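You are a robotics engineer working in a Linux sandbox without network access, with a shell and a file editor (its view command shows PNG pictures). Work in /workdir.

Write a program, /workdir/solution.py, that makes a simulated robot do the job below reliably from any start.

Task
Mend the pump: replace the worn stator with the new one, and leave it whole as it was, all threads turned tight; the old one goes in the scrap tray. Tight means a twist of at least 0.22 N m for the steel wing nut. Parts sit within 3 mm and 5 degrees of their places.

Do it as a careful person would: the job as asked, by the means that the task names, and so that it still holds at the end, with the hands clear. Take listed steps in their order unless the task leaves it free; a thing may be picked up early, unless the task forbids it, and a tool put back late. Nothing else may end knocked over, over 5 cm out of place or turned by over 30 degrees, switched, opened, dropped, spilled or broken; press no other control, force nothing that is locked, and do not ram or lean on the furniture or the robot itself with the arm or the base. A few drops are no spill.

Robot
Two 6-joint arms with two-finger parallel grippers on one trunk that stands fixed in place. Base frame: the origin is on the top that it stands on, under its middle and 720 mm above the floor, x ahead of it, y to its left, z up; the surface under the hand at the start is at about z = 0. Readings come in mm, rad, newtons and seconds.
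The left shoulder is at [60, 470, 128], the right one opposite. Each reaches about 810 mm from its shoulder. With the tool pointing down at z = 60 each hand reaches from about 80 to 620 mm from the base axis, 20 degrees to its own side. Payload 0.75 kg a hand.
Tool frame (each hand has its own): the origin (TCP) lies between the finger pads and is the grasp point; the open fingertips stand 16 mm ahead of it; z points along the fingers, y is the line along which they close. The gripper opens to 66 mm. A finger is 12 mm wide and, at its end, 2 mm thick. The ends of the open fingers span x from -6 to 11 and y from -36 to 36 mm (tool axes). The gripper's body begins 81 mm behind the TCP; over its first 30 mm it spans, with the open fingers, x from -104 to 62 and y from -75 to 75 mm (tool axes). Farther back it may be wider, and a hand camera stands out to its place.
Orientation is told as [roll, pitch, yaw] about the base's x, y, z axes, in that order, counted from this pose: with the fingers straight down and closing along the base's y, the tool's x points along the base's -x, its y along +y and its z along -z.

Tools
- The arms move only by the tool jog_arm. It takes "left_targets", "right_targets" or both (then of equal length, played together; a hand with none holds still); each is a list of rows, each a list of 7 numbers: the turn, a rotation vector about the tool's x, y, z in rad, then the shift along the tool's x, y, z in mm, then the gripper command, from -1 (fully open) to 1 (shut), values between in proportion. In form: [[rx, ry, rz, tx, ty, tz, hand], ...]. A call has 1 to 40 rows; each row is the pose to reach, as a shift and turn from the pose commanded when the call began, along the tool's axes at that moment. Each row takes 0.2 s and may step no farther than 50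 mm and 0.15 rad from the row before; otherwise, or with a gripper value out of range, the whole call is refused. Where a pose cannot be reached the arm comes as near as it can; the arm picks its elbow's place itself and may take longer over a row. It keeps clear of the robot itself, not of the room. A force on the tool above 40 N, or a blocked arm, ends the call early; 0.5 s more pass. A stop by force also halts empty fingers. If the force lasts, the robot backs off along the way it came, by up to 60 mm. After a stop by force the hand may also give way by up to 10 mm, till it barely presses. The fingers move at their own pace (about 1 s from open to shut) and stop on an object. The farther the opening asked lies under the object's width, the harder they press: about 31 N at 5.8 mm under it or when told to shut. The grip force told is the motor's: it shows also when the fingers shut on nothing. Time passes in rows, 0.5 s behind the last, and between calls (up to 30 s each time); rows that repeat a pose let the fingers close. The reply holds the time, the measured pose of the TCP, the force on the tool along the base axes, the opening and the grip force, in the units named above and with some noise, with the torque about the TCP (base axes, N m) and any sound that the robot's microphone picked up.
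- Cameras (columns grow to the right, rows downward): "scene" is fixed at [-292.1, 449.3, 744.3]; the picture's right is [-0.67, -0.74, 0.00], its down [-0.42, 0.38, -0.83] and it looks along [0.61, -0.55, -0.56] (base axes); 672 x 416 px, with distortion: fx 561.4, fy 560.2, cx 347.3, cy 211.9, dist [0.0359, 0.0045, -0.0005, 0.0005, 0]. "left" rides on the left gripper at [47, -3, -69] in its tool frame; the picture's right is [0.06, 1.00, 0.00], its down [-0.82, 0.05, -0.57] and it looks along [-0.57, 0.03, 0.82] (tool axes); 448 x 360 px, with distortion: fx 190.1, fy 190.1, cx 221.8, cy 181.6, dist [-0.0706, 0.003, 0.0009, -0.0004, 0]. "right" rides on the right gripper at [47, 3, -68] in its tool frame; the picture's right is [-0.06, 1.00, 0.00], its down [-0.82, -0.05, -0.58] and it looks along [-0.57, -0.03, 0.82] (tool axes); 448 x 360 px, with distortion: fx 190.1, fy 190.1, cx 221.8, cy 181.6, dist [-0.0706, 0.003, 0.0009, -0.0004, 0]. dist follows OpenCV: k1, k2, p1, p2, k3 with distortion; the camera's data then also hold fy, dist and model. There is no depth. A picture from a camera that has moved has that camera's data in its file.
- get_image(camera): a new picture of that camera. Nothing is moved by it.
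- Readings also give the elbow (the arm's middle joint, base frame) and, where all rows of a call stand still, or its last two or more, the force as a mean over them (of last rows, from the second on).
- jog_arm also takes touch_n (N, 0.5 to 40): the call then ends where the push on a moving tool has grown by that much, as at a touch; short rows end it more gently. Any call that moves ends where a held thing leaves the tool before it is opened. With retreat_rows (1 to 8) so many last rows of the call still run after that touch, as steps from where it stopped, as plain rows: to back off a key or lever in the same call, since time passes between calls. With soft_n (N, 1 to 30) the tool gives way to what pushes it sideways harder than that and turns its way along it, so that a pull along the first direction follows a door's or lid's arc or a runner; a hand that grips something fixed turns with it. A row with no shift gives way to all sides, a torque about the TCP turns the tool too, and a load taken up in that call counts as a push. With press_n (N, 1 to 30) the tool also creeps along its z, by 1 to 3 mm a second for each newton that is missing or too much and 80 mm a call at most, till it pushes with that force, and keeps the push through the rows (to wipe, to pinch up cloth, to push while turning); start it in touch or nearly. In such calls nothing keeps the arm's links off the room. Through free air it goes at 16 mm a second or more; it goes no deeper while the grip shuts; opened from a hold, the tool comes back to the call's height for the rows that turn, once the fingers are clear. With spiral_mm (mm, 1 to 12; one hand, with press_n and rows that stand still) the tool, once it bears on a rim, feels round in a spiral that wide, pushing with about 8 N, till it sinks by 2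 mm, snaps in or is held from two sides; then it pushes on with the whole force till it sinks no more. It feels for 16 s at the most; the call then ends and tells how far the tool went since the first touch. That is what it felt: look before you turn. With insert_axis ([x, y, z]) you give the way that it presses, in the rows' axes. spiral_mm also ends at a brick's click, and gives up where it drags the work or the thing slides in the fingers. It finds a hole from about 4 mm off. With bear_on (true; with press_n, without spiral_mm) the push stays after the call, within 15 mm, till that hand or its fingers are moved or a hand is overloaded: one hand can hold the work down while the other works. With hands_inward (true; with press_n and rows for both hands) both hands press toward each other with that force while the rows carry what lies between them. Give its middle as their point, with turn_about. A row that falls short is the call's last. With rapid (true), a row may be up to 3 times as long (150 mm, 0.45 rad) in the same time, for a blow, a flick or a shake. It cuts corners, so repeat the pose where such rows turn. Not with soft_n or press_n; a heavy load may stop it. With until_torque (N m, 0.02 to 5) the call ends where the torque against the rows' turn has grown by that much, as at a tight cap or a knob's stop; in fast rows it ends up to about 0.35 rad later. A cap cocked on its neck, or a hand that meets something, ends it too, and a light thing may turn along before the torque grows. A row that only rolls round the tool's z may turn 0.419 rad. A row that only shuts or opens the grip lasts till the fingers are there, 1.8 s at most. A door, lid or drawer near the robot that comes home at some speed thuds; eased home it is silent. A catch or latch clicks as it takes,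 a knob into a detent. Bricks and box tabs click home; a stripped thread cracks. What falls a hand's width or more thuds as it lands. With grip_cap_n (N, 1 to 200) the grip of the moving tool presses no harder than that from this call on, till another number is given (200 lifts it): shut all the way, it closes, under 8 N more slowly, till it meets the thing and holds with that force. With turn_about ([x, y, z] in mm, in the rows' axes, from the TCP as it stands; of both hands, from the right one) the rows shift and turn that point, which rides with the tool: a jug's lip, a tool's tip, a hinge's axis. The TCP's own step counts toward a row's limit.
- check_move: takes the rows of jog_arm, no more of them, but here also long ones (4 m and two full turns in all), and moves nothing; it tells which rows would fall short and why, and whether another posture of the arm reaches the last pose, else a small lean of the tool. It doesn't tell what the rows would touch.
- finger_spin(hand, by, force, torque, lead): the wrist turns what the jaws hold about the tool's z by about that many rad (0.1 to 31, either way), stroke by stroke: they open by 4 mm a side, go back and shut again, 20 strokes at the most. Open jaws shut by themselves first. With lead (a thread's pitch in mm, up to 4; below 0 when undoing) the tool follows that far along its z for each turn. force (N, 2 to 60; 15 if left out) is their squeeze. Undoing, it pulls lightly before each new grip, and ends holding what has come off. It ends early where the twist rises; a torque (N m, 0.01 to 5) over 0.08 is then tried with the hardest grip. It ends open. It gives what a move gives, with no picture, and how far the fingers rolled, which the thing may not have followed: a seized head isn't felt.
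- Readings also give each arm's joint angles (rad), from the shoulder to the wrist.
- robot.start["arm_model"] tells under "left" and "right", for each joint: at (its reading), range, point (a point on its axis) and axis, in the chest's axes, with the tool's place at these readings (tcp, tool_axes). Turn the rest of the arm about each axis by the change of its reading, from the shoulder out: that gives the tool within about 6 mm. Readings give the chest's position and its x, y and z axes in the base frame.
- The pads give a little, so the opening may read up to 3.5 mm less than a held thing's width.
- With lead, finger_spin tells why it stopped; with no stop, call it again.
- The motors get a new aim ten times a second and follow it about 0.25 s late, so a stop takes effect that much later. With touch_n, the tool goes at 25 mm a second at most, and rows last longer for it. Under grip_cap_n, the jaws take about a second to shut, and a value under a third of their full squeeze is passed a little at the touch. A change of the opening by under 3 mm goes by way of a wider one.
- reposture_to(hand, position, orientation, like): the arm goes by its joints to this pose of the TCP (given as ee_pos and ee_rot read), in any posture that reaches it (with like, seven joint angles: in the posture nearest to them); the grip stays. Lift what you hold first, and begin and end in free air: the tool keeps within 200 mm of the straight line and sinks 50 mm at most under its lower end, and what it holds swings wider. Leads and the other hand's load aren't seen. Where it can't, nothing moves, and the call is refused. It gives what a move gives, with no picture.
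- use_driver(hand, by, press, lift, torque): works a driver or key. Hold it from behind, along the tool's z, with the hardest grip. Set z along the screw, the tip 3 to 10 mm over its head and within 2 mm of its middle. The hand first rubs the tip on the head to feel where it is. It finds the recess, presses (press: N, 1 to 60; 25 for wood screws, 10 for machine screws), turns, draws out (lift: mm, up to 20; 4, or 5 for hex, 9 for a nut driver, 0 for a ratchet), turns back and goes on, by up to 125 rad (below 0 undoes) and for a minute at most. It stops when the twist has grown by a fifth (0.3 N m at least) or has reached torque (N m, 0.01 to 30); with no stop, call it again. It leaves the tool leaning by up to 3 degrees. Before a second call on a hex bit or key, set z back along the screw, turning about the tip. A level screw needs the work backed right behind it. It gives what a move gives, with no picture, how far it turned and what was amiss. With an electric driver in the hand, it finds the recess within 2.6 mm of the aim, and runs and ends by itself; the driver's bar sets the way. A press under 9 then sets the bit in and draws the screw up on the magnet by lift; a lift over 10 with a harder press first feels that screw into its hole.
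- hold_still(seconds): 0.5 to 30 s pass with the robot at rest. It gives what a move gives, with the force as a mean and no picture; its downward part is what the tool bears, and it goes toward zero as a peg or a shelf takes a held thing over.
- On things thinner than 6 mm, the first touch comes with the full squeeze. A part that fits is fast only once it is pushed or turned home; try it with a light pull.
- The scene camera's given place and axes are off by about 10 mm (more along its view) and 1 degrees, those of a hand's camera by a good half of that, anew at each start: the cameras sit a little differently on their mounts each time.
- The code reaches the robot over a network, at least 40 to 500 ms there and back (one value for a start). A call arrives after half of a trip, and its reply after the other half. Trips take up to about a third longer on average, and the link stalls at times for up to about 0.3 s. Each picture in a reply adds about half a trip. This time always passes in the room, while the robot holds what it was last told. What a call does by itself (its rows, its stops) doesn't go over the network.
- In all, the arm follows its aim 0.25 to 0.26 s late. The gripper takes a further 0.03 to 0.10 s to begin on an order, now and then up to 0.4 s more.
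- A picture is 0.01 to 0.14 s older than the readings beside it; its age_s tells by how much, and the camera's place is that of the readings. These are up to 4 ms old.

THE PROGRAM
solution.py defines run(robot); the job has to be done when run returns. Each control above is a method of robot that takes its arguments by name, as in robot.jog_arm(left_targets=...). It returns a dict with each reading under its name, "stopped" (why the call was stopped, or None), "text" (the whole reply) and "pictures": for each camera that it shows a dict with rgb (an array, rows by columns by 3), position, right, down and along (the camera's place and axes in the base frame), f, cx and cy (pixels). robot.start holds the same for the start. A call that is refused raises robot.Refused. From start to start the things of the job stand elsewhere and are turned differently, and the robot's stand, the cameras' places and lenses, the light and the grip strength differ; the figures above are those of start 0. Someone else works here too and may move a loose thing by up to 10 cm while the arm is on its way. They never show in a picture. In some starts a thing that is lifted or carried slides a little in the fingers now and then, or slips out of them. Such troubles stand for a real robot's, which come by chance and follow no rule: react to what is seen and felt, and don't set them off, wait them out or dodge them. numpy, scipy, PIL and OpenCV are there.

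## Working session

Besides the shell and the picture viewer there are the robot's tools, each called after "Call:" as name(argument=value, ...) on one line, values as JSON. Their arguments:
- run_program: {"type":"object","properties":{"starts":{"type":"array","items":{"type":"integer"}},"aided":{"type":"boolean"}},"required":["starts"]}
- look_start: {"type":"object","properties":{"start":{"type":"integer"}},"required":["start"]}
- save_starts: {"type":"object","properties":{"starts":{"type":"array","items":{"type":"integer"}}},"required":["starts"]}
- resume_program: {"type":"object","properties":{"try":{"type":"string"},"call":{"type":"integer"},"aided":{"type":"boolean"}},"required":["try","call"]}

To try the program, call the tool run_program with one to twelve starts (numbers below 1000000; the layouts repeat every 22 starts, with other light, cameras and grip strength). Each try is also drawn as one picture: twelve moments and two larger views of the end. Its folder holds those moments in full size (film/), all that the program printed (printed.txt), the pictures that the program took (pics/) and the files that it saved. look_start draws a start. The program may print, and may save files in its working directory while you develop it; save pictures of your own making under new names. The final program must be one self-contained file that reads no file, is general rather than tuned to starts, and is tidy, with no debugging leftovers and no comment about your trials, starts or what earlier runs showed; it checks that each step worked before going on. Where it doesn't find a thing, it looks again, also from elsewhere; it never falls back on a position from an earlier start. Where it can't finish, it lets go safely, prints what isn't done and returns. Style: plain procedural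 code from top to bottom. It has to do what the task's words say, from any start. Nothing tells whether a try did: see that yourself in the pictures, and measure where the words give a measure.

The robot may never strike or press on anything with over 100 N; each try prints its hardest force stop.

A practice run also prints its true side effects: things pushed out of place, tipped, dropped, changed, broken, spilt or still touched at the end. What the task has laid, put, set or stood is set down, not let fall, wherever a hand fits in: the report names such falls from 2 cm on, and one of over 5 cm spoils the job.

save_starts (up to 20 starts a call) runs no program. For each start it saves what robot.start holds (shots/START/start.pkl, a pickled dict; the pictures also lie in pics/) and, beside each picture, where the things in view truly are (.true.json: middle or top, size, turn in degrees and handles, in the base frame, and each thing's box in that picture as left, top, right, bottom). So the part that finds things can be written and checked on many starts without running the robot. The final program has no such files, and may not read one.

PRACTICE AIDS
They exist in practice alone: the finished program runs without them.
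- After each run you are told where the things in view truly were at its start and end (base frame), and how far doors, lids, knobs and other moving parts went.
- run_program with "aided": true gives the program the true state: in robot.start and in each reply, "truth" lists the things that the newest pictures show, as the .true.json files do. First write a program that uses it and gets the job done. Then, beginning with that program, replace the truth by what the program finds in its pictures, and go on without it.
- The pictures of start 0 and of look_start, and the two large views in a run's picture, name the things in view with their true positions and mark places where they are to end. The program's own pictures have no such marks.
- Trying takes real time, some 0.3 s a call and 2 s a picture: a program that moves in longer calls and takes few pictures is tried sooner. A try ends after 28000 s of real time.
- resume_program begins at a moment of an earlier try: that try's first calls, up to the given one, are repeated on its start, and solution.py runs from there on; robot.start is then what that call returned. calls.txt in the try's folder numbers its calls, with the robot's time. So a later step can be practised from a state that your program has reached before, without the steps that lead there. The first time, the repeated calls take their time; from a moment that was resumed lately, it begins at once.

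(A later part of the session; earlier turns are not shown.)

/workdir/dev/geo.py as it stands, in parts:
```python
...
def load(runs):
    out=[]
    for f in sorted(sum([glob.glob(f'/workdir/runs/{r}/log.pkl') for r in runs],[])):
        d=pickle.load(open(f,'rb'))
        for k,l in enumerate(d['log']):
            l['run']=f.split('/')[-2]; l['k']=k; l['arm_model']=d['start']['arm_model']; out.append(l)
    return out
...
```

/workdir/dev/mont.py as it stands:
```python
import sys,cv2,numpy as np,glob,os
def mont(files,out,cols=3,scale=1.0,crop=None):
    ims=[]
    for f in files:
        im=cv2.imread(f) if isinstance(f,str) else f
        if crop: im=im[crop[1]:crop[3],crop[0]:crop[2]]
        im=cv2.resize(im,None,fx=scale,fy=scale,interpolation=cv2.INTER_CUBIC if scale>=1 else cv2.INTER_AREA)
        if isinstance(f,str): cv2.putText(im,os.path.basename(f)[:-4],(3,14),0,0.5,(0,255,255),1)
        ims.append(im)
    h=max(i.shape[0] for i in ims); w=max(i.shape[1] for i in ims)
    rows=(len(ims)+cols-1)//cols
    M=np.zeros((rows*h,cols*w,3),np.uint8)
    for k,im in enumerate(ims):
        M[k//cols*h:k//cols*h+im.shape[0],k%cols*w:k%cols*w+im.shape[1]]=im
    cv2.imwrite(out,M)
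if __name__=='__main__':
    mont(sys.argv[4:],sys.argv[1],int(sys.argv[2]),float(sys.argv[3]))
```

```bash
cd /workdir; cat src/e_arm.py src/f_see.py src/g_work.py
```

```text
# ---------------------------------------------------------------- the arms
# The motors' readings differ from the truth by an offset in each joint, a sag and a shift of the
# arm's foot. These are worked out from pictures of the pump, so poses here are true ones.

JOINTS = [0, 1, 3, 4, 5, 6]
ERROR_SPREAD = np.r_[[0.035] * 6, [8.0] * 3, [0.02] * 2, [0.003] * 2, [0.01], [0.5] * 2, [2.0]]


def new_arm(job, name):
    start = job["reply"]
    model = start["arm_model"][name]
    chest = frame(Rotation.from_matrix(np.transpose(start["chest axes"])).as_matrix(),
                  start["chest position"])
    axes = np.array(model["axis"])[JOINTS] @ chest[:3, :3].T
    tool = frame(Rotation.from_matrix(np.transpose(model["tool_axes"])).as_matrix(), model["tcp"])
    arm = {"job": job, "name": name, "side": 1 if name == "left" else -1,
           "zero": np.array(model["at"])[JOINTS], "range": np.array(model["range"])[JOINTS],
           "axes": axes / np.linalg.norm(axes, axis=1)[:, None],
           "points": carry(chest, np.array(model["point"])[JOINTS]), "tool": chest @ tool,
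           "errors": np.zeros(len(ERROR_SPREAD)), "fixes": [], "grip": -1.0, "held": None}
    arm["aim"] = read_pose(arm)
    arm["mount"] = inverse(arm["aim"]) @ told_camera(start["pictures"][name])
    return arm


def reading(arm, name):
    return np.array(arm["job"]["reply"][f"{arm['name']}_{name}"], float)


def read_pose(arm):
    axes = Rotation.from_euler("xyz", reading(arm, "ee_rot")).as_matrix() @ DOWN
    return frame(axes, reading(arm, "ee_pos"))


def chain(arm, joints):
    """The tool's pose at these joint angles, and its turn and shift for each joint's turn."""
    pose, axes, points = np.eye(4), [], []
    for axis, point, angle in zip(arm["axes"], arm["points"], joints - arm["zero"]):
        axes.append(pose[:3, :3] @ axis)
        points.append(carry(pose, point))
        step = turn(axis * angle)
        step[:3, 3] = point - step[:3, :3] @ point
        pose = pose @ step
    pose = pose @ arm["tool"]
    return pose, np.c_[axes, np.cross(axes, pose[:3, 3] - np.array(points))].T


def gap(pose, goal):
    """The turn and shift, along the base's axes, that lead from one pose to the other."""
    return np.r_[cv2.Rodrigues(goal[:3, :3] @ pose[:3, :3].T)[0].ravel(), goal[:3, 3] - pose[:3, 3]]


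def solve(pose_at, arm, goal, joints):
    """The joint angles, near the given ones, at which pose_at gives the goal."""
    scale = np.array([200.0] * 3 + [1.0] * 3)
    for _ in range(40):
        miss = gap(pose_at(joints), goal) * scale
        if length(miss) < 0.01:
            break
        slopes = chain(arm, joints)[1] * scale[:, None]
        step = np.linalg.solve(slopes.T @ slopes + 20 * np.eye(6), slopes.T @ miss)
        joints = joints + step * min(1.0, 0.4 / np.abs(step).max())
        joints[:5] = np.clip(joints[:5], arm["range"][:5, 0] + 0.05, arm["range"][:5, 1] - 0.05)
    return joints


def motor_joints(arm, pose):
    """The joint angles for a pose as the motors would read it."""
    return solve(lambda q: chain(arm, q)[0], arm, pose, reading(arm, "joint angles")[JOINTS])


def joints_now(arm):
    return motor_joints(arm, read_pose(arm))


def modelled_pose(arm, joints, errors):
    bends = errors[:6].copy()
    bends[1] += errors[9] * np.sin(joints[1])
    bends[2] += errors[10] * np.sin(joints[1] + joints[2])
    return shift(*errors[6:9]) @ chain(arm, joints + bends)[0] @ twist(errors[11:])


def true_pose(arm, joints):
    """Where the tool truly is at these readings: the model, and what it left at nearby fixes."""
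    pose = modelled_pose(arm, joints, arm["errors"])
    if not arm["fixes"]:
        return pose
    apart = (arm["fix_joints"] - joints) / [0.15, 0.2, 0.3, 0.4, 0.4, 0.8]
    weights = np.exp(-0.5 * (apart ** 2).sum(axis=1)) * arm["fix_weights"]
    rest = weights @ arm["fix_rests"] / (weights.sum() + 0.02)
    return frame(turn(rest[:3])[:3, :3] @ pose[:3, :3], pose[:3, 3] + rest[3:])


def tool_pose(arm):
    return true_pose(arm, joints_now(arm))


def learn(arm, pose):
    """Takes in that the tool is now truly at this pose."""
    arm["fixes"].append((joints_now(arm), pose))
    joints = np.array([q for q, _ in arm["fixes"]])
    age = np.arange(len(joints))[::-1]
    crowd = np.exp(-0.5 * (((joints[:, None] - joints) / 0.15) ** 2).sum(axis=2))
    chosen = [k for k in range(len(joints)) if crowd[k, k + 1:].sum() < 0.8]
    noise = np.array([0.003] * 3 + [0.6] * 3)

    def rests(errors, among):
        return np.array([gap(modelled_pose(arm, joints[k], errors), arm["fixes"][k][1]) for k in among])

    for _ in range(3 if len(joints) < 4 else 1):
        miss = rests(arm["errors"], chosen) / noise
        slopes = np.array([(miss - rests(arm["errors"] + nudge, chosen) / noise).ravel() * 1e3
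                           for nudge in np.diag(ERROR_SPREAD * 1e-3)])
        trust = np.repeat(1 / (1 + (miss ** 2).sum(axis=1) / 60) if len(joints) > 6 else np.ones(len(miss)), 6)
        step = np.linalg.solve((slopes * trust) @ slopes.T + np.eye(len(slopes)),
                               (slopes * trust) @ miss.ravel() - arm["errors"] / ERROR_SPREAD)
        arm["errors"] = arm["errors"] + step * ERROR_SPREAD
    arm["fix_joints"] = joints
    arm["fix_rests"] = rests(arm["errors"], range(len(joints)))
    arm["fix_weights"] = 0.3 ** np.minimum(age, 3)


def joints_for(arm, goal, near=None):
    """The readings at which the tool is truly at the goal."""
    if near is None:
        near = joints_now(arm)
    joints = solve(lambda q: true_pose(arm, q), arm, goal, near)
    joints[5] = wrap(joints[5])
    return joints


def reaches(arm, goal):
    joints = joints_for(arm, goal)
    miss = gap(true_pose(arm, joints), goal)
    return length(miss[3:]) < 1 and length(miss[:3]) < 0.01 and joints[2] > 0.3 and abs(joints[5]) < 3.0


def call(job, tool, **arguments):
    job["reply"] = getattr(job["robot"], tool)(**arguments)
    return job["reply"]


def grip_for(opening):
    return float(np.clip(1 - opening / 33.0, -1, 1))


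def play(arm, poses, grips=None, **options):
    """Sends the arm through these poses, given as the motors would read them, a row each."""
    grips = [arm["grip"]] * len(poses) if grips is None else grips
    while poses:
        rows = []
        for pose, grip in zip(poses[:40], grips):
            row = untwist(inverse(arm["aim"]) @ pose)
            if length(row[:3]) > 2.8:
                break
            rows.append([float(value) for value in (*row, grip)])
        reply = call(arm["job"], "jog_arm", **{arm["name"] + "_targets": rows}, **options)
        arm["aim"], arm["grip"] = poses[len(rows) - 1], rows[-1][6]
        poses, grips = poses[len(rows):], grips[len(rows):]
        if reply["stopped"]:
            arm["aim"] = read_pose(arm)
            break
    return reply["stopped"]


def way_to(arm, start, end, pace):
    """Rows from the joint angles start to end, along which the tool's middle goes straight."""
    first, last = chain(arm, start)[0], chain(arm, end)[0]
    roll = (end[5] - start[5]) * np.sign(arm["axes"][5] @ arm["tool"][:3, 2])
    swing = untwist(inverse(first) @ last @ spin(-roll))[:3]
    count = int(max(length(last[:3, 3] - first[:3, 3]) / pace,
                    length(swing + [0, 0, roll]) / 0.12, length(swing) / 0.12, abs(roll) / 0.2)) + 1
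    while True:
        poses = [frame((first @ turn(swing * t) @ spin(roll * t))[:3, :3],
                       first[:3, 3] + t * (last[:3, 3] - first[:3, 3]))
                 for t in np.arange(count + 1) / count]
        if max(length(gap(a, b)[:3]) for a, b in zip(poses, poses[1:])) < 0.13:
            return poses[1:]
        count += 1


def move(arm, *goals, pace=25.0, **options):
    """Moves the tool straight from goal to goal."""
    joints, poses = motor_joints(arm, arm["aim"]), []
    for goal in goals:
        end = joints_for(arm, goal, joints)
        poses += way_to(arm, joints, end, pace)
        joints = end
    poses[-1:] = [poses[-1]] * 2
    return play(arm, poses, **options)


def set_jaws(arm, opening, rows=2, **options):
    play(arm, [arm["aim"]] * rows, [grip_for(opening)] * rows, **options)
    return float(reading(arm, "opening"))


def pointing(place, heading, lean=0.0):
    """A tool pose whose camera looks toward the heading, the fingers leaning that way too."""
    return shift(*place) @ spin(heading) @ turn([0, -lean, 0]) @ frame(DOWN)


def nudge(arm, goal):
    """One short step: shifts the aim by what the joints lack of the goal."""
    wanted = joints_for(arm, goal)
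    aim = chain(arm, motor_joints(arm, arm["aim"]) + wanted - joints_now(arm))[0]
    middle = chain(arm, wanted)[0][:3, 3]
    aim[:3, 3] = middle + np.clip(aim[:3, 3] - middle, [-9, -9, -30], [9, 9, 30])
    return play(arm, way_to(arm, motor_joints(arm, arm["aim"]), motor_joints(arm, aim), 25.0) + [aim])


def miss_of(arm, goal):
    """How far the tool is beside the goal and above it."""
    offset = tool_pose(arm)[:3, 3] - goal[:3, 3]
    return length(offset[:2]), offset[2]


def push(arm):
    return float(reading(arm, "contact_force")[2])


def lower(arm, goal, step=5.0, limit=9.0):
    """Comes down on the goal in short steps, each making up for the miss of the last.

    Ends early where something bears the hand with more than limit. Returns the height left."""
    for _ in range(40):
        above = miss_of(arm, goal)[1]
        if above < 1.0:
            break
        stopped = nudge(arm, shift(z=max(above - max(step, above - 12), 0)) @ goal)
        if stopped or (push(arm) > limit and miss_of(arm, goal)[1] > above - 1):
            break
    return miss_of(arm, goal)[1]


def settle(arm, goal, beside=1.2, above=1.5, tries=6):
    """Corrects the aim until the tool rests at the goal."""
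    for _ in range(tries):
        miss = miss_of(arm, goal)
        if miss[0] < beside and abs(miss[1]) < above:
            break
        nudge(arm, goal)


def wrist(arm):
    """How far the aim is rolled about the fingers from the middle of the wrist's range."""
    return float(motor_joints(arm, arm["aim"])[5] * np.sign(arm["axes"][5] @ arm["tool"][:3, 2]))


def roll(arm, marks, pace=0.41, **options):
    """Rolls the hand through marks: (wrist angle, advance along the fingers, opening)."""
    start, rows, last = wrist(arm), [], (0.0, 0.0)
    for angle, advance, opening in marks:
        count = int(abs(angle - start - last[0]) / pace) + 1
        steps = np.linspace(last, (angle - start, advance), count + 1)[1:]
        rows += [[0.0, 0.0, float(a), 0.0, 0.0, float(z), grip_for(opening)] for a, z in steps]
        last = steps[-1]
    reply = call(arm["job"], "jog_arm", **{arm["name"] + "_targets": rows}, **options)
    arm["aim"], arm["grip"] = arm["aim"] @ twist(np.array(rows[-1][:6])), rows[-1][6]
    if reply["stopped"]:
        arm["aim"] = read_pose(arm)
    return reply["stopped"]
# ---------------------------------------------------------------- seeing

def photograph(job, camera):
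    return dict(job["robot"].get_image(camera=camera)["pictures"][camera])


def hand_picture(arm):
    picture = photograph(arm["job"], arm["name"])
    picture["blind"] = finger_mask(picture, arm["mount"], reading(arm, "opening"))
    return picture


def camera_pose(arm):
    return tool_pose(arm) @ arm["mount"]


def calibrate_mount(arm):
    """Finds the hand camera's true place on the gripper from the outline of the fingers."""
    pictures, fingers = [], []
    for opening in (40.0, 66.0):
        set_jaws(arm, opening, rows=4)
        pictures.append(photograph(arm["job"], arm["name"]))
        fingers.append(finger_shape(reading(arm, "opening")))
    told = inverse(arm["mount"])
    offsets = grid([0], [0], [0], np.arange(-16, 17, 1.5), np.arange(-16, 17, 1.5), np.arange(-26, 27, 2.0))
    scores = sum(edge_scores(p, f["edges"][::3], twists(offsets) @ told) for p, f in zip(pictures, fingers))
    best = (0.0, None)
    for k in np.argsort(-scores)[:3]:
        q, matches = fit(pictures, lambda q: [[(f, twist(q) @ told)] for f in fingers],
                         [0.01] * 3 + [10.0] * 3, start=offsets[k])
        best = max(best, (matches[0][1], q), key=lambda entry: entry[0])
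    if best[0] > 0.6:
        arm["mount"] = inverse(twist(best[1]) @ told)
    return best[0]


def pump_scene(job):
    """The pump and the parts on it, with their poses in the base frame."""
    return [(SHAPES["pump"], job["pump"])] + [
        (SHAPES[part["kind"]], part["pose"]) for part in job["parts"].values() if part["on_pump"]]


def held_screen(arm):
    """The held part as something that only hides, in the camera's frame."""
    if arm["held"] is None:
        return []
    return [(shape(solids=SHAPES[arm["held"]["kind"]]["solids"]), inverse(arm["mount"]) @ arm["hold"])]


def share(matches):
    counts, shares = np.array(matches, float).T
    return float(counts @ shares / max(counts.sum(), 1))


def sight_pump(arm, picture, wide=False):
    """The camera's pose from a picture of the pump, and how well the pump's edges matched."""
    scene, screen = pump_scene(arm["job"]), held_screen(arm)
    guess = camera_pose(arm)
    pivot = shift(*carry(inverse(guess), carry(arm["job"]["pump"], [0, 0, 90])))
    starts = [inverse(guess)]
    if wide:
        seen = in_sight(picture, [(body, starts[0] @ pose) for body, pose in scene])
        edges = np.vstack([np.c_[carry(pose, e[:, :3]), e[:, 3:] @ pose[:3, :3].T]
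                           for (_, pose), e in zip(scene, seen)])
        if len(edges) < 60:
            return guess, 0.0
        pans = np.arange(-0.16, 0.161, 0.009)
        turns = twists(grid(pans, pans, [-0.07, 0, 0.07], [0], [0], [0]))
        starts = []
        for offset in ([0, 0, 0], [0, 0, 12], [0, 0, -12], [14, 0, 0], [-14, 0, 0], [0, 14, 0], [0, -14, 0]):
            poses = turns @ shift(*offset) @ inverse(guess)
            scores = edge_scores(picture, edges[::4], poses)
            starts.append((scores.max(), poses[scores.argmax()]))
        starts = [pose for _, pose in sorted(starts, key=lambda entry: -entry[0])]
    best = (guess, 0.0)
    for start in starts:
        def view(q):
            return pivot @ twist(q) @ inverse(pivot) @ start
        q, matches = fit([picture], lambda q: [[(body, view(q) @ pose) for body, pose in scene] + screen],
                         [0.05] * 3 + [10.0] * 3 if wide else [0.01] * 3 + [2.0] * 3,
                         reaches=(5, 4, 3, 2, 1.5, 1, 1) if wide else (3, 2, 1.5, 1, 1))
        if sum(count for count, _ in matches) >= 60 and share(matches) > best[1]:
            best = (inverse(view(q)), share(matches))
        if best[1] > 0.68:
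            break
    return best


def take_bearings(arm):
    """Takes a picture and, if it shows the pump, learns from it where the hand truly is."""
    picture = hand_picture(arm)
    camera, match = sight_pump(arm, picture, wide=len(arm["fixes"]) < 2)
    if match < 0.62 and len(arm["fixes"]) >= 2:
        camera, match = max((camera, match), sight_pump(arm, picture, wide=True), key=lambda e: e[1])
    picture["sure"] = match >= 0.62
    picture["match"] = match
    picture["surprise"] = gap(tool_pose(arm), camera @ inverse(arm["mount"]))
    if picture["sure"]:
        learn(arm, camera @ inverse(arm["mount"]))
    picture["camera"] = camera if picture["sure"] else camera_pose(arm)
    return picture


def sight_held(arm, picture, spread=(0.05, 0.05, 0.3, 3.0, 1.5, 3.0)):
    """Measures how the held part lies in the hand; returns how well its edges matched."""
    body, before = SHAPES[arm["held"]["kind"]], inverse(arm["mount"]) @ arm["hold"]
    q, matches = fit([picture], lambda q: [[(body, before @ twist(q))]], spread)
    arm["hold"] = arm["hold"] @ twist(q)
    return matches[0][1]
# ---------------------------------------------------------------- handling
PITCH = 1.25
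GRIP_HEIGHT = {"nut": 3.5, "ring": 4.5, "stator": 54.0, "flange": 24.0}
APPROACH = {"nut": 32.0, "ring": 66.0, "stator": 66.0, "flange": 48.0}
WIDTH = {"nut": 14.3, "ring": 50.0, "stator": 50.0, "flange": 30.0}


def opening_of(arm):
    return float(reading(arm, "opening"))


def grasp_pose(kind, pose, heading, lean=0.0):
    ahead = 0.0 if kind == "nut" else FINGERTIP[0]
    return pointing(carry(pose, [0, 0, GRIP_HEIGHT[kind]]), heading, lean) @ shift(-ahead, 0, -FINGERTIP[2])


def holds(arm, kind):
    return abs(opening_of(arm) - WIDTH[kind]) < 4


def grip(arm, part, goal):
    set_jaws(arm, APPROACH[part["kind"]], rows=1)
    lower(arm, goal)
    settle(arm, goal)
    set_jaws(arm, 0, rows=1)
    return holds(arm, part["kind"])


def take(arm, part):
    arm["held"], arm["hold"] = part, inverse(tool_pose(arm)) @ part["pose"]
    part["on_pump"] = False


def unscrew(arm, nut):
    rod = nut["pose"][:3, 3].copy()
    turned, start = 0.0, wrist(arm)
    roll(arm, [(-2.2, 0, 0)])
    turned = start + 2.2
    for stroke in range(20):
        height = SEAT["nut"] + turned / (2 * np.pi) * PITCH
        sink = np.clip(tool_pose(arm)[2, 3] - FINGERTIP[2] - GRIP_HEIGHT["nut"] - height, -1.5, 1.5) * 0.5
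        back = np.pi - 2.2
        last = height > ROD_TOP - 5
        roll(arm, [(-2.2, 0, 46), (back, sink, 46), (back, sink, 46), (back, sink, 46), (back, sink, 0),
                   (-2.9 if last else -2.2, sink - PITCH / 2, 0)])
        turned += np.pi
        st(arm,f'stroke{stroke}')
        if last:
            before = tool_pose(arm)[2, 3]
            roll(arm, [(-2.9, -14, 0)] * 3)
            st(arm,'  pull')
            if tool_pose(arm)[2, 3] > before + 2:
                return True
            roll(arm, [(-2.9, 14, 0), (-2.2, 14, 0)])
```

```bash
cd /workdir; cat dev/lib.py dev/x.py dev/partfit.py; cat solution.py
```

```text
import glob,os,pickle,sys,json
for _f in sorted(glob.glob('/workdir/src/*.py')):
    exec(compile(open(_f).read(),_f,'exec'))
np.set_printoptions(suppress=True,precision=2,linewidth=200)
sys.path.insert(0,'/workdir/dev')
from mont import mont
def draw(picture,scene,scale=3,crop=None,cols=((0,0,255),(255,0,0),(0,160,0),(255,0,255),(0,200,200),(255,255,0),(0,128,255))):
    im=cv2.resize(picture['rgb'][:,:,::-1].copy(),None,fx=scale,fy=scale,interpolation=cv2.INTER_CUBIC)
    seen=in_sight(picture,scene); allp=[]
    for k,((b,T),e) in enumerate(zip(scene,seen)):
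        if not len(e): continue
        px=project(picture,carry(T,e[:,:3])); allp.append(px)
        for u,v in (px+0.5)*scale-0.5: cv2.circle(im,(int(round(u*16)),int(round(v*16))),16,cols[k%len(cols)],-1,cv2.LINE_AA,4)
    if crop and allp:
        a=np.vstack(allp); c=(a.min(0)+a.max(0))/2*scale
        w,h=crop; x0=int(np.clip(c[0]-w/2,0,im.shape[1]-w)); y0=int(np.clip(c[1]-h/2,0,im.shape[0]-h))
        im=im[y0:y0+h,x0:x0+w]
    return im
def loadpic(path):
    d=json.load(open(path[:-4]+'.json')); d['rgb']=cv2.imread(path)[:,:,::-1].copy(); return d
# helpers for experiments (run inside the robot process)
import os
os.environ['OMP_NUM_THREADS']='1'; os.environ['OPENBLAS_NUM_THREADS']='1'
exec(open('/workdir/dev/lib.py').read())
def aided_job(robot):
    P=np.array([t for t in robot.start['truth'] if t['name']=='worn stator'][0]['centre'])*[1,1,0]
    job={'robot':robot,'reply':robot.start,'pump':shift(*P)}
    job['parts']={n:dict(kind=k,pose=job['pump']@shift(0,y,SEAT[k]),on_pump=True) for n,k,y in (('old','stator',0),('ring','ring',0),('flange','flange',0),('nut+','nut',62),('nut-','nut',-62))}
    job['arms']={n:new_arm(job,n) for n in ('left','right')}
    return job
def f(a,n=1): return np.round(np.array(a,float),n).tolist()
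def fix(arm,tag=''):
    p=take_bearings(arm); s=p['surprise']
    print(tag,'fix',arm['name'][0],round(p['match'],2),'surprise',f(np.degrees(s[:3])),f(s[3:]))
    return p
def save(job,name='state.pkl'):
    r=job.pop('robot'); rp=job['reply']; job['reply']={k:v for k,v in rp.items() if k!='pictures'}
    pickle.dump(job,open(name,'wb')); job['robot']=r; job['reply']=rp
def restore(robot,path):
    job=pickle.load(open(path,'rb')); job['robot']=robot; job['reply']=robot.start; return job
def truth(job,name):
    return [(t['centre'],t['yaw'],t['tilt']) for t in job['reply'].get('truth',[]) if name in t['name'] and 'centre' in t]
import time
def rolls(a0,a1,z0,z1,g,step=0.41):
    n=int(abs(a1-a0)/step)+1
    return [[0,0,a0+(a1-a0)*(k+1)/n,0,0,z0+(z1-z0)*(k+1)/n,g] for k in range(n)]
def rows(arm,rs,**o):
    r=call(arm['job'],'jog_arm',**{arm['name']+'_targets':[[float(v) for v in x] for x in rs]},**o)
    arm['aim']=arm['aim']@twist(np.array(rs[-1][:6],float)); arm['grip']=rs[-1][6]
    if r['stopped']: arm['aim']=read_pose(arm)
    return r
def st(arm,tag,what='nut',idx=-1):
    j=arm['job']; r=j['reply']; T=tool_pose(arm); t=truth(j,what)
    print(tag,r['time_s'],r['stopped'] or '','pos',f(T[:3,3]),'aim-read',f(arm['aim'][:3,3]-read_pose(arm)[:3,3]),'J7',reading(arm,'joint angles')[6],'op',reading(arm,'opening'),'F',f(reading(arm,'contact_force')),'T',reading(arm,'wrist_torque')[2],t[idx] if t else None,*[l for l in r['text'].split('\n') if 'heard' in l])
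PL=[]
def look(A,tag=''):
    p=fix(A,tag)
    if A['held'] is not None:
        m=sight_held(A,p); print(tag,'   hold',round(m,2),f(A['hold'][:3,3]),f(np.degrees(untwist(frame(DOWN)@A['hold'])[:3])),'at',f((tool_pose(A)@A['hold'])[:3,3]))
    PL.append(dict(tag=tag,pic={k:v for k,v in p.items() if k not in('tones','grain')},mount=A['mount'],hand=A['name'],truth=A['job']['reply'].get('truth'),hold=A.get('hold') if A['held'] is not None else None,pump=A['job']['pump'],tool=tool_pose(A)))
    return p
def dump(): pickle.dump(PL,open('pl.pkl','wb'))
def at(A,place,h,lean=0):
    T=pointing([0,0,0],h,lean); return shift(*(np.array(place)-carry(T,A['hold'][:3,3])))@T
exec(open('/workdir/dev/geo.py').read())
PL=pickle.load(open('runs/017_start0/pl.pkl','rb'))+pickle.load(open('runs/018_start0/pl.pkl','rb'))
H=lambda l:inverse(l['mount'])@l['hold']
C=lambda l:inverse(l['pic']['camera'])
tight=[1e-4]*3+[0.3,0.3,0.01]
def item(k,T,sig,others=()): return dict(pic=PL[k]['pic'],T=T,sig=sig,others=list(others),k=k)
def show(L,m,ks,sc=3.5,sz=(600,600)): return [draw(l['pic'],[(m,l['T'])],sc,sz) for l in L if l['k'] in ks]
pr=lambda G:print({k:round(float(v),2) for k,v in G.items()})
ims=[]
P=PL[0]['pump']
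# ring
def ringm(g): return shape([circle(g['r0'],g['z0'],40),circle(g['r'],g['h'],48),circle(g['b'],g['h'],32)],[(0,0,g['r0'],1,11,4)],[drum(min(g['r'],g['r0']),g['z0'],g['h'])])
L=[item(k,C(PL[k])@P@shift(-0.5,0,116),tight) for k in (12,13,14,15,16)]+[item(k,H(PL[k]),[.01]*3+[1]*3) for k in range(17,22)]+[item(k,C(PL[k])@shift(415,-91,0),[.01]*3+[2,2,2]) for k in (22,23)]
G=ba(L,dict(r0=25.9,z0=0.1,r=25.9,h=12,b=14),ringm,['r0','r','h','b'],[3,2,1.5,1,1,1,1,1]); pr(G); ims+=show(L,ringm(G),(19,))
# stator
def stm(g): return shape([circle(g['r0'],0,40),circle(g['r'],g['h'],48),circle(g['l'],g['h'],48),circle(g['b'],g['h'],32)],[(0,0,g['rb'],2,70,18)],[drum(min(g['r'],g['r0'],g['rb']),0,g['h'])])
L=[item(k,C(PL[k])@P@shift(-0.5,-0.5,44),tight) for k in (24,25,26,27,28)]+[item(k,H(PL[k]),[.01]*3+[1]*3) for k in range(29,33)]+[item(k,C(PL[k])@shift(220,-250,4),[.01]*3+[2,2,2]) for k in (33,34)]+[item(k,C(PL[k])@shift(370,200,0),[.02]*3+[3,3,3]) for k in (43,44,45,46)]
G=ba(L,dict(r0=25.8,rb=25.9,r=25.8,h=72,l=22.5,b=14),stm,['r0','rb','r','h','l','b'],[3,3,2,1.5,1,1,1,1,1]); pr(G); ims+=show(L,stm(G),(30,46))
# flange
def flo(g):
    half=np.array([[g['t2'],-g['y2']],[g['t'],-g['y']],[g['w'],-g['wr']],[g['w2'],0],[g['w'],g['wr']],[g['t'],g['y']],[g['t2'],g['y2']]]); return np.vstack([half,-half])
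def flm(g):
    runs=[2,20,2,2,20,2,3]*2; o=flo(g)
    return shape([outline(o,g['z0'],runs),outline(o,g['z1'],runs),circle(g['s0'],g['z1'],24),circle(g['s1'],g['top'],32),circle(g['b'],g['top'],24),circle(g['s2'],g['bead'],24)]+[circle(g['hole'],g['z1'],16,0,y) for y in (-g['hy'],g['hy'])],
       [(0,0,g['s0'],14,30,8),(0,0,g['s3'],41,48,4)],[prism(o,g['z0'],g['z1']),drum(min(g['s0'],g['s1'],g['s2']),g['z1'],g['top'])])
L=[item(k,C(PL[k])@P@shift(0,0,128.1),tight,[(SHAPES['pump'],C(PL[k])@P)]) for k in (0,1,2,3,4)]+[item(k,H(PL[k]),[.02]*3+[1]*3) for k in range(5,10)]+[item(k,C(PL[k])@shift(136,7,0)@spin(np.radians(88)),[.03]*3+[3,3,3]) for k in (10,11,12,24,37,42)]
G=dict(t2=4,y2=74.5,t=10,y=69,w=24.5,wr=9,w2=26,z0=0.3,z1=11.8,s0=15.8,s1=15.3,top=51,b=10.6,s2=16.5,bead=38,s3=17,hole=4.5,hy=62)
G=ba(L,G,flm,list(G),[3,3,2,2,1.5,1,1,1,1,1]); pr(G); ims+=[draw(l['pic'],[(flm(G),l['T'])],3.5,(1200,600)) for l in L if l['k']==6]+show(L,flm(G),(11,))
# rotor, rods
def rom(g):
    return shape([circle(g['r'],g['top'],24,g['x'],g['y'])]+[circle(g['rr'],g['rtop'],10,0,y) for y in (-62,62)],[(g['x'],g['y'],g['rb'],g['top']-9,g['top']-3,4)]+[(0,y,g['rod'],132,148,8) for y in (-62,62)],[drum(10,44,g['top'])]+[drum(2.5,44,g['rtop'],0,y) for y in (-62,62)])
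L=[item(k,C(PL[k])@P,[1e-4]*3+[0.01]*3) for k in list(range(24,29))+list(range(37,43))]
G=dict(r=9.5,top=125,x=0,y=0,rb=12,rr=2.8,rtop=150.5,rod=4)
G=ba(L,G,rom,list(G),[4,3,3,2,2,1.5,1,1,1,1,1]); pr(G); ims+=show(L,rom(G),(27,37,41),4)
cv2.imwrite('/tmp/m.png',np.vstack([np.hstack(ims[:3]),np.hstack(ims[3:5]),np.hstack(ims[5:])]))
exec(open('/workdir/dev/x.py').read())
def run(robot):
    job=restore(robot,'/workdir/runs/017_start0/state_old.pkl'); P=job['pump'][:3,3]
    L,R=job['arms']['left'],job['arms']['right']; A=R
    h=1.2; spot=np.array([219,-249,4.])
    move(A,at(A,P+[-75,-10,138],h),at(A,P+[-75,-110,130],h)); look(A,'carry_old')
    move(A,at(A,spot+[0,0,90],h)); look(A,'tray'); move(A,at(A,spot+[0,0,25],h)); look(A,'tray')
    print('left above',lower(A,at(A,spot+[0,0,-6],h),limit=3),push(A)); st(A,'down','worn')
    job['parts']['old']['pose']=tool_pose(A)@A['hold']
    set_jaws(A,66,rows=1); A['held']=None
    move(A,shift(z=50)@tool_pose(A)); look(A,'tray')
    for d,h in (([10,30,200],1.2),([-30,60,250],0.3),([30,60,260],2.0)):
        move(A,pointing(spot+d,h)); look(A,'tray')
    for d,h in (([-5,-20,205],1.2),([-30,-10,205],0.3),([10,-40,215],2.0),([-50,-20,200],0.0),([10,-90,200],1.2),([-70,-60,200],0.7)):
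        move(A,pointing(P+d,h)); look(A,'bare')
    move(A,pointing([220,-300,280],0))
    A=L; S=np.array([370,200,0])
    for d,h in (([-40,30,220],-0.8),([-20,20,170],-1.2),([-10,0,130],-0.5),([0,0,110],-1.2)):
        move(A,pointing(S+d,h)); look(A,'new')
    save(job); dump()
```

View /workdir/start0/pics/000_scene.png

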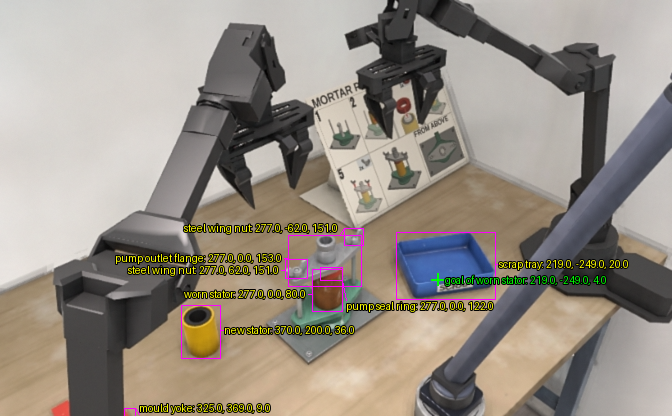

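```bash
cd /workdir; cat dev/geo.py dev/mont.py; ls shots shots/0 shots/0/pics; ls runs/018_start0 runs/018_start0/pics | head -60; cat runs/018_start0/printed.txt | tail -40
```

```text
exec(open('/workdir/dev/lib.py').read())
G=dict(px=60,py=90,pz=5,sx=48,sy=78,sz=9,sr=4,gw=38,gr=5,gt=10,gy=78,g0=32,g1=44,foot=38,footz=6,rod=4,rod_top=150,
       st=26,ring0=116,fw=26,fr=8,ft=9,fy=75.5,f0=128,f1=140,sp=17,sp2=16,sp_top=179,sp_in=11,hub=8,hub_top=150)
def loz(g,w,r,t,y,z,n): return outline(lozenge(g[w],g[r],g[t],g[y]),z,[n,0,n,n//5,n,0,n,n//5])
def model(g):
    plate=rectangle(g['px'],g['py']); green=lozenge(g['gw'],g['gr'],g['gt'],g['gy']); fl=lozenge(g['fw'],g['fr'],g['ft'],g['fy'])
    e=[outline(plate,g['pz'],[40,28,40,28]),loz(g,'gw','gr','gt','gy',g['g1'],20),loz(g,'gw','gr','gt','gy',g['g0'],20),circle(g['foot'],g['footz'],40),
       circle(g['st'],g['g1'],40),circle(g['st'],g['ring0'],40),loz(g,'fw','fr','ft','fy',g['f0'],20),loz(g,'fw','fr','ft','fy',g['f1'],20),
       circle(g['sp2'],g['sp_top'],30),circle(g['sp_in'],g['sp_top'],24),circle(g['sp'],g['f1'],24)]
    b=[(0,0,g['st'],g['g1'],g['f0'],20),(0,0,g['sp'],g['f1']+2,g['f1']+20,8)]
    s=[prism(plate,0,g['pz']),prism(green,g['g0'],g['g1']),drum(28,0,g['g0']),drum(g['st'],g['g1'],g['f0']),prism(fl,g['f0'],g['f1']),drum(min(g['sp'],g['sp2']),g['f1'],g['sp_top'])]
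    for y in (-62,62):
        b.append((0,y,g['rod'],g['g1']+2,g['f0'],20))
        e+=[circle(g['hub'],g['hub_top'],16,0,y),circle(g['hub'],g['f1'],16,0,y)]
        s+=[drum(g['rod'],g['g1'],g['f0'],0,y,10),drum(g['hub'],g['f1'],g['hub_top'],0,y,12),prism(rectangle(2.5,20)+[0,y],144,163)]
    return shape(e,b,s)
def load(runs):
    out=[]
    for f in sorted(sum([glob.glob(f'/workdir/runs/{r}/log.pkl') for r in runs],[])):
        d=pickle.load(open(f,'rb'))
        for k,l in enumerate(d['log']):
            l['run']=f.split('/')[-2]; l['k']=k; l['arm_model']=d['start']['arm_model']; out.append(l)
    return out
def darkmask(pic):
    g=pic['rgb'].astype(np.float32); m=np.median(g[:150].max(2))
    d=((g.max(2)<0.5*m)&(g.max(2)-g.min(2)<22)).astype(np.uint8)
    n,lab=cv2.connectedComponents(cv2.morphologyEx(d,cv2.MORPH_OPEN,np.ones((5,5))))
    keep=set(lab[-1])|set(lab[250:,0])|set(lab[250:,-1]); keep.discard(0)
    pic['blind']=cv2.dilate(np.isin(lab,list(keep)).astype(np.uint8),np.ones((7,7)))>0
def coarse(pic,scene,span=30,rolls=np.radians([-4,-2,0,2,4])):
    """best camera rotation (rotvec in camera frame) by oriented gradient correlation"""
    t=cv2.GaussianBlur(tones(pic),(0,0),1.0)
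    gx=cv2.Sobel(t,cv2.CV_32F,1,0)/8; gy=cv2.Sobel(t,cv2.CV_32F,0,1)/8
    a,b,c=(gx*gx).sum(2),(gx*gy).sum(2),(gy*gy).sum(2)
    n=a+c+3*2.0**2
    A=np.dstack([(a-c)/n,2*b/n])
    if 'blind' in pic: A[pic['blind']]=0
    seen=in_sight(pic,scene); X=np.vstack([carry(T,e[:,:3]) for (_,T),e in zip(scene,seen)])
    px=pixels_of(pic,scene,seen); nr=normals_of(pic,scene,seen,px); N=np.c_[nr[:,0]**2-nr[:,1]**2,2*nr[:,0]*nr[:,1]]
    st=np.arange(-span,span+1,1.5)/190; best=(-9,None)
    P=lambda w:project(pic,X@turn(w)[:3,:3].T)
    jx=(P([1e-3,0,0])-px)/1e-3; jy=(P([0,1e-3,0])-px)/1e-3
    U,V=[g.ravel() for g in np.meshgrid(st,st)]
    for r in rolls:
        M=(P([0,0,r])[None]+U[:,None,None]*jx+V[:,None,None]*jy).astype(np.float32)
        sc=(cv2.remap(A,M,None,cv2.INTER_LINEAR)*N).sum(2).mean(1); i=sc.argmax()
        if sc[i]>best[0]: best=(sc[i],[U[i],V[i],r])
    return best
def keepmask(pic,scene,k=0):
    b,T=scene[k]; eye=inverse(T)[:3,3]; e=edges_from(b,eye); s=in_sight(pic,scene)[k]
    key=lambda a:[hash(r.tobytes()) for r in a]
    S=set(key(s)); return np.array([x in S for x in key(e)])
def ba(L,G,model,free,reaches,intr=False,prior=None,fixpose=False):
    """L: items with pic,T (cam<-body); optional 'others' occluding scene"""
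    G=dict(G)
    for reach in reaches:
        m=model(G); ms=[model({**G,f:G[f]+0.01}) for f in free]
        nf=len(free); H=np.eye(nf)*0.05; b=np.zeros(nf); keep=[]; tot=[]
        for l in L:
            pic,T=l['pic'],l['T']; eye=inverse(T)[:3,3]
            km=keepmask(pic,[(m,T)]+l.get('others',[])); e=edges_from(m,eye)[km]
            if km.sum()<8: keep.append(None); continue
            P=lambda e,T,p=pic:project(p,carry(T,e[:,:3]))
            px=P(e,T); nr=normals_of(pic,[(m,T)],[e],px)
            off,w=nearest_edges(pic,px,nr,reach)
            D=lambda p,h:((p-px)*nr).sum(1)/h
            Jg=np.array([D(P(edges_from(mm,eye)[km],T),0.01) for mm in ms]).T
            Jp=np.array([D(P(e,T@twist(np.eye(6)[i]*h)),h) for i,h in enumerate([1e-5]*3+[1e-3]*3)]).T
            w=w/(1+(off/(0.7*reach))**2)**2
            sg=np.array(l.get('sig',[.05]*3+[10]*3))
            Hpp=(Jp.T*w)@Jp+np.diag(1/sg**2); Hgp=(Jg.T*w)@Jp; bp=(Jp.T*w)@off
            Hi=np.linalg.inv(Hpp)
            H+=(Jg.T*w)@Jg-Hgp@Hi@Hgp.T; b+=(Jg.T*w)@off-Hgp@Hi@bp
            keep.append((Hi,Hgp,bp)); tot.append(np.abs(off)); l['res']=np.median(np.abs(off))
        dg=np.linalg.solve(H,b)
        for f,d in zip(free,dg): G[f]+=d
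        for l,k in zip(L,keep):
            if k: l['T']=l['T']@twist(k[0]@(k[2]-k[1].T@dg))
        print(reach,'median res',np.median(np.concatenate(tot)).round(3),'max step',np.abs(dg).max().round(3))
    return G
import sys,cv2,numpy as np,glob,os
def mont(files,out,cols=3,scale=1.0,crop=None):
    ims=[]
    for f in files:
        im=cv2.imread(f) if isinstance(f,str) else f
        if crop: im=im[crop[1]:crop[3],crop[0]:crop[2]]
        im=cv2.resize(im,None,fx=scale,fy=scale,interpolation=cv2.INTER_CUBIC if scale>=1 else cv2.INTER_AREA)
        if isinstance(f,str): cv2.putText(im,os.path.basename(f)[:-4],(3,14),0,0.5,(0,255,255),1)
        ims.append(im)
    h=max(i.shape[0] for i in ims); w=max(i.shape[1] for i in ims)
    rows=(len(ims)+cols-1)//cols
    M=np.zeros((rows*h,cols*w,3),np.uint8)
    for k,im in enumerate(ims):
        M[k//cols*h:k//cols*h+im.shape[0],k%cols*w:k%cols*w+im.shape[1]]=im
    cv2.imwrite(out,M)
if __name__=='__main__':
    mont(sys.argv[4:],sys.argv[1],int(sys.argv[2]),float(sys.argv[3]))
shots:
0
1
10
11
12
13
14
15
16
17
18
19
2
20
21
22
23
24
25
3
4
5
6
7
8
9

shots/0:
pics
start.pkl

shots/0/pics:
000_left.json
000_left.png
000_left.true.json
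000_right.json
000_right.png
000_right.true.json
000_scene.json
000_scene.png
000_scene.true.json
runs/018_start0:
calls.txt
film
film.png
pics
pl.pkl
printed.txt
solution.py
state.pkl

runs/018_start0/pics:
253_right.json
253_right.png
255_right.json
255_right.png
257_right.json
257_right.png
259_right.json
259_right.png
266_right.json
266_right.png
268_right.json
268_right.png
270_right.json
270_right.png
272_right.json
272_right.png
274_right.json
274_right.png
276_right.json
276_right.png
279_right.json
279_right.png
281_right.json
281_right.png
283_right.json
283_right.png
285_right.json
285_right.png
288_left.json
288_left.png
290_left.json
290_left.png
292_left.json
292_left.png
295_left.json
295_left.png
carry_old fix r 0.71 surprise [-0.0, -0.2, 0.1] [-0.4, 0.0, 0.1]
carry_old    hold 0.75 [2.1, -0.3, 72.2] [0.2, -0.7, -68.6] at [202.2, -107.3, 121.0]
tray fix r 0.8 surprise [-0.2, 0.2, -0.1] [-1.1, 1.0, -0.9]
tray    hold 0.72 [2.1, -0.3, 72.2] [0.2, -0.7, -68.6] at [217.3, -245.7, 91.9]
tray fix r 0.81 surprise [0.3, 0.1, 0.1] [-0.3, 0.7, -1.3]
tray    hold 0.73 [2.0, -0.3, 72.2] [0.2, -0.7, -68.6] at [219.8, -243.6, 33.0]
left above 5.600433187358192 11.1
down 392.7  pos [220.3, -246.6, 75.8] aim-read [-1.8, -4.8, -8.5] J7 -0.271 op 50.2 F [-1.9, -1.2, 11.1] T 0.14 ([220.0, -250.0, 40.0], -93.0, 0)
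tray fix r 0.79 surprise [0.1, 0.1, 0.1] [0.5, 0.1, -0.6]
tray fix r 0.81 surprise [-0.2, -0.1, 0.1] [1.0, -0.5, 0.7]
tray fix r 0.86 surprise [-0.0, 0.0, -0.1] [0.1, -0.2, 0.1]
tray fix r 0.8 surprise [-0.1, 0.0, -0.1] [0.1, -0.0, 0.8]
bare fix r 0.87 surprise [-0.1, -0.0, 0.1] [-0.0, 0.1, 0.4]
bare fix r 0.81 surprise [-0.0, -0.0, -0.1] [0.0, 0.2, 0.3]
bare fix r 0.87 surprise [0.0, -0.0, 0.1] [0.2, -0.2, -0.2]
bare fix r 0.81 surprise [0.0, -0.0, 0.1] [-0.1, 0.6, 0.2]
bare fix r 0.82 surprise [0.1, -0.1, -0.0] [-0.3, -0.3, -0.3]
bare fix r 0.81 surprise [0.0, 0.0, -0.0] [0.2, 0.3, 0.2]
new fix l 0.65 surprise [-0.0, -0.1, 0.1] [-3.1, -0.4, 0.1]
new fix l 0.0 surprise [0.0, 0.0, 0.0] [0.0, 0.0, 0.0]
new fix l 0.8 surprise [-0.0, 0.0, -0.2] [-1.8, 0.3, -2.1]
new fix l 0.0 surprise [0.0, 0.0, 0.0] [0.0, 0.0, 0.0]
```

```bash
cd /workdir; python3 - <<'E'
import json,pickle,numpy as np
for s in range(26):
    d={}
    for c in ('scene','left','right'):
        t=json.load(open(f'shots/{s}/pics/000_{c}.true.json'))
        t=t if isinstance(t,list) else t.get('things',t)
        for e in t: d.setdefault(e['name']+str(round(e.get('centre',[0,0,0])[1])) if 'nut' in e['name'] else e['name'],e)
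    if s==0: print(d)
    print(s,*[f"{k[:14]}:{[int(v) for v in e['centre'][:2]]}@{e.get('yaw')}" for k,e in d.items() if k.split()[0] not in('pump','steel') and 'centre' in e], [e.get('yaw') for k,e in d.items() if 'flange' in k or 'nut' in k])
E
```

```text
{'new stator': {'name': 'new stator', 'centre': [370.0, 200.0, 36.0], 'size': [52.0, 52.0, 72.0], 'yaw': -101.0, 'tilt': 0, 'foot_top_z': [0.0, 72.0], 'box': [181, 305, 220, 358]}, 'pump seal ring': {'name': 'pump seal ring', 'centre': [277.0, 0.0, 122.0], 'size': [52.0, 52.0, 12.0], 'yaw': -90.0, 'tilt': 0, 'foot_top_z': [116.0, 128.0], 'box': [320, 267, 342, 280]}, 'pump outlet flange': {'name': 'pump outlet flange', 'centre': [277.0, 0.0, 153.0], 'size': [151.0, 52.0, 51.0], 'yaw': -90.0, 'tilt': 0, 'foot_top_z': [128.0, 179.0], 'box': [288, 235, 361, 286]}, 'steel wing nut62': {'name': 'steel wing nut', 'centre': [277.0, 62.0, 151.0], 'size': [40.0, 16.0, 23.0], 'yaw': -90.0, 'tilt': 0, 'foot_top_z': [140.0, 163.0], 'box': [285, 259, 307, 278]}, 'steel wing nut-62': {'name': 'steel wing nut', 'centre': [277.0, -62.0, 151.0], 'size': [40.0, 16.0, 23.0], 'yaw': -90.0, 'tilt': 0, 'foot_top_z': [140.0, 163.0], 'box': [344, 228, 363, 245]}, 'worn stator': {'name': 'worn stator', 'centre': [277.0, 0.0, 80.0], 'size': [52.0, 52.0, 72.0], 'yaw': -90.0, 'tilt': 0, 'foot_top_z': [44.0, 116.0], 'box': [312, 269, 342, 311]}, 'scrap tray': {'name': 'scrap tray', 'top': [219.0, -249.0, 4.0], 'size': [150.0, 120.0], 'yaw': -120.0}, 'mould yoke': {'name': 'mould yoke', 'centre': [325.0, 369.0, 9.0], 'size': [24.0, 152.0, 18.0], 'yaw': -90.0, 'tilt': 0, 'foot_top_z': [0.0, 18.0], 'box': [124, 408, 135, 426]}}
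0 new stator:[370, 200]@-101.0 worn stator:[277, 0]@-90.0 mould yoke:[325, 369]@-90.0 [-90.0, -90.0, -90.0]
1 new stator:[244, 181]@-68.0 worn stator:[277, -50]@-90.0 mould partitio:[328, 479]@-90.0 mould yoke:[325, 375]@-90.0 [-90.0, -90.0, -90.0]
2 new stator:[167, 153]@-101.0 worn stator:[277, -50]@-90.0 mould partitio:[328, 479]@-90.0 mould yoke:[325, 375]@-90.0 [-90.0, -90.0, -90.0]
3 new stator:[214, 215]@-106.0 worn stator:[277, 0]@-90.0 mould yoke:[325, 369]@-90.0 [-90.0, -90.0, -90.0]
4 new stator:[262, 150]@-81.0 worn stator:[277, -50]@-90.0 mould partitio:[328, 479]@-90.0 mould yoke:[325, 375]@-90.0 [-90.0, -90.0, -90.0]
5 new stator:[313, 222]@-106.0 worn stator:[277, 0]@-90.0 mould yoke:[325, 369]@-90.0 [-90.0, -90.0, -90.0]
6 new stator:[282, 140]@-91.0 worn stator:[277, -50]@-90.0 mould partitio:[328, 479]@-90.0 mould yoke:[325, 375]@-90.0 [-90.0, -90.0, -90.0]
7 new stator:[381, 196]@-122.0 worn stator:[277, 0]@-90.0 mould yoke:[325, 369]@-90.0 [-90.0, -90.0, -90.0]
8 new stator:[175, 154]@-96.0 worn stator:[277, -50]@-90.0 mould partitio:[328, 479]@-90.0 mould yoke:[325, 375]@-90.0 [-90.0, -90.0, -90.0]
9 new stator:[206, 192]@-68.0 worn stator:[277, 0]@-90.0 mould yoke:[325, 369]@-90.0 [-90.0, -90.0, -90.0]
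10 new stator:[195, 204]@-72.0 worn stator:[277, 0]@-90.0 mould yoke:[325, 369]@-90.0 [-90.0, -90.0, -90.0]
11 new stator:[327, 141]@-100.0 worn stator:[277, -50]@-90.0 mould partitio:[328, 479]@-90.0 mould yoke:[325, 375]@-90.0 [-90.0, -90.0, -90.0]
12 new stator:[246, 175]@-125.0 worn stator:[277, -50]@-90.0 mould partitio:[328, 479]@-90.0 mould yoke:[325, 375]@-90.0 [-90.0, -90.0, -90.0]
13 new stator:[365, 143]@-112.0 worn stator:[277, -50]@-90.0 mould partitio:[328, 479]@-90.0 mould yoke:[325, 375]@-90.0 [-90.0, -90.0, -90.0]
14 new stator:[292, 175]@-123.0 worn stator:[277, -50]@-90.0 mould partitio:[328, 479]@-90.0 mould yoke:[325, 375]@-90.0 [-90.0, -90.0, -90.0]
15 new stator:[286, 219]@-96.0 worn stator:[277, 0]@-90.0 mould yoke:[325, 369]@-90.0 [-90.0, -90.0, -90.0]
16 new stator:[337, 147]@-79.0 worn stator:[277, -50]@-90.0 mould partitio:[328, 479]@-90.0 [-90.0, -90.0, -90.0]
17 new stator:[202, 159]@-111.0 worn stator:[277, -50]@-90.0 mould yoke:[325, 319]@-90.0 [-90.0, -90.0, -90.0]
18 new stator:[209, 222]@-101.0 worn stator:[277, 0]@-90.0 mould yoke:[325, 369]@-90.0 [-90.0, -90.0, -90.0]
19 new stator:[315, 184]@-77.0 worn stator:[277, -50]@-90.0 mould partitio:[328, 479]@-90.0 mould yoke:[325, 375]@-90.0 [-90.0, -90.0, -90.0]
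20 new stator:[168, 158]@-126.0 worn stator:[277, -50]@-90.0 mould partitio:[328, 479]@-90.0 mould yoke:[325, 375]@-90.0 [-90.0, -90.0, -90.0]
21 new stator:[186, 158]@-120.0 worn stator:[277, -50]@-90.0 mould partitio:[328, 479]@-90.0 [-90.0, -90.0, -90.0]
22 new stator:[370, 200]@-101.0 worn stator:[277, 0]@-90.0 mould yoke:[325, 369]@-90.0 [-90.0, -90.0, -90.0]
23 new stator:[244, 181]@-68.0 worn stator:[277, -50]@-90.0 mould partitio:[328, 479]@-90.0 mould yoke:[325, 375]@-90.0 [-90.0, -90.0, -90.0]
24 new stator:[167, 153]@-101.0 worn stator:[277, -50]@-90.0 mould partitio:[328, 479]@-90.0 mould yoke:[325, 375]@-90.0 [-90.0, -90.0, -90.0]
25 new stator:[214, 215]@-106.0 worn stator:[277, 0]@-90.0 mould yoke:[325, 369]@-90.0 [-90.0, -90.0, -90.0]
```

```bash
cd /workdir; python3 - <<'E'
import sys; sys.path.insert(0,'dev')
from mont import mont
mont([f'shots/{s}/pics/000_scene.png' for s in range(0,22)],'/tmp/m.png',5,0.58)
E
```

```text
(no output)
```

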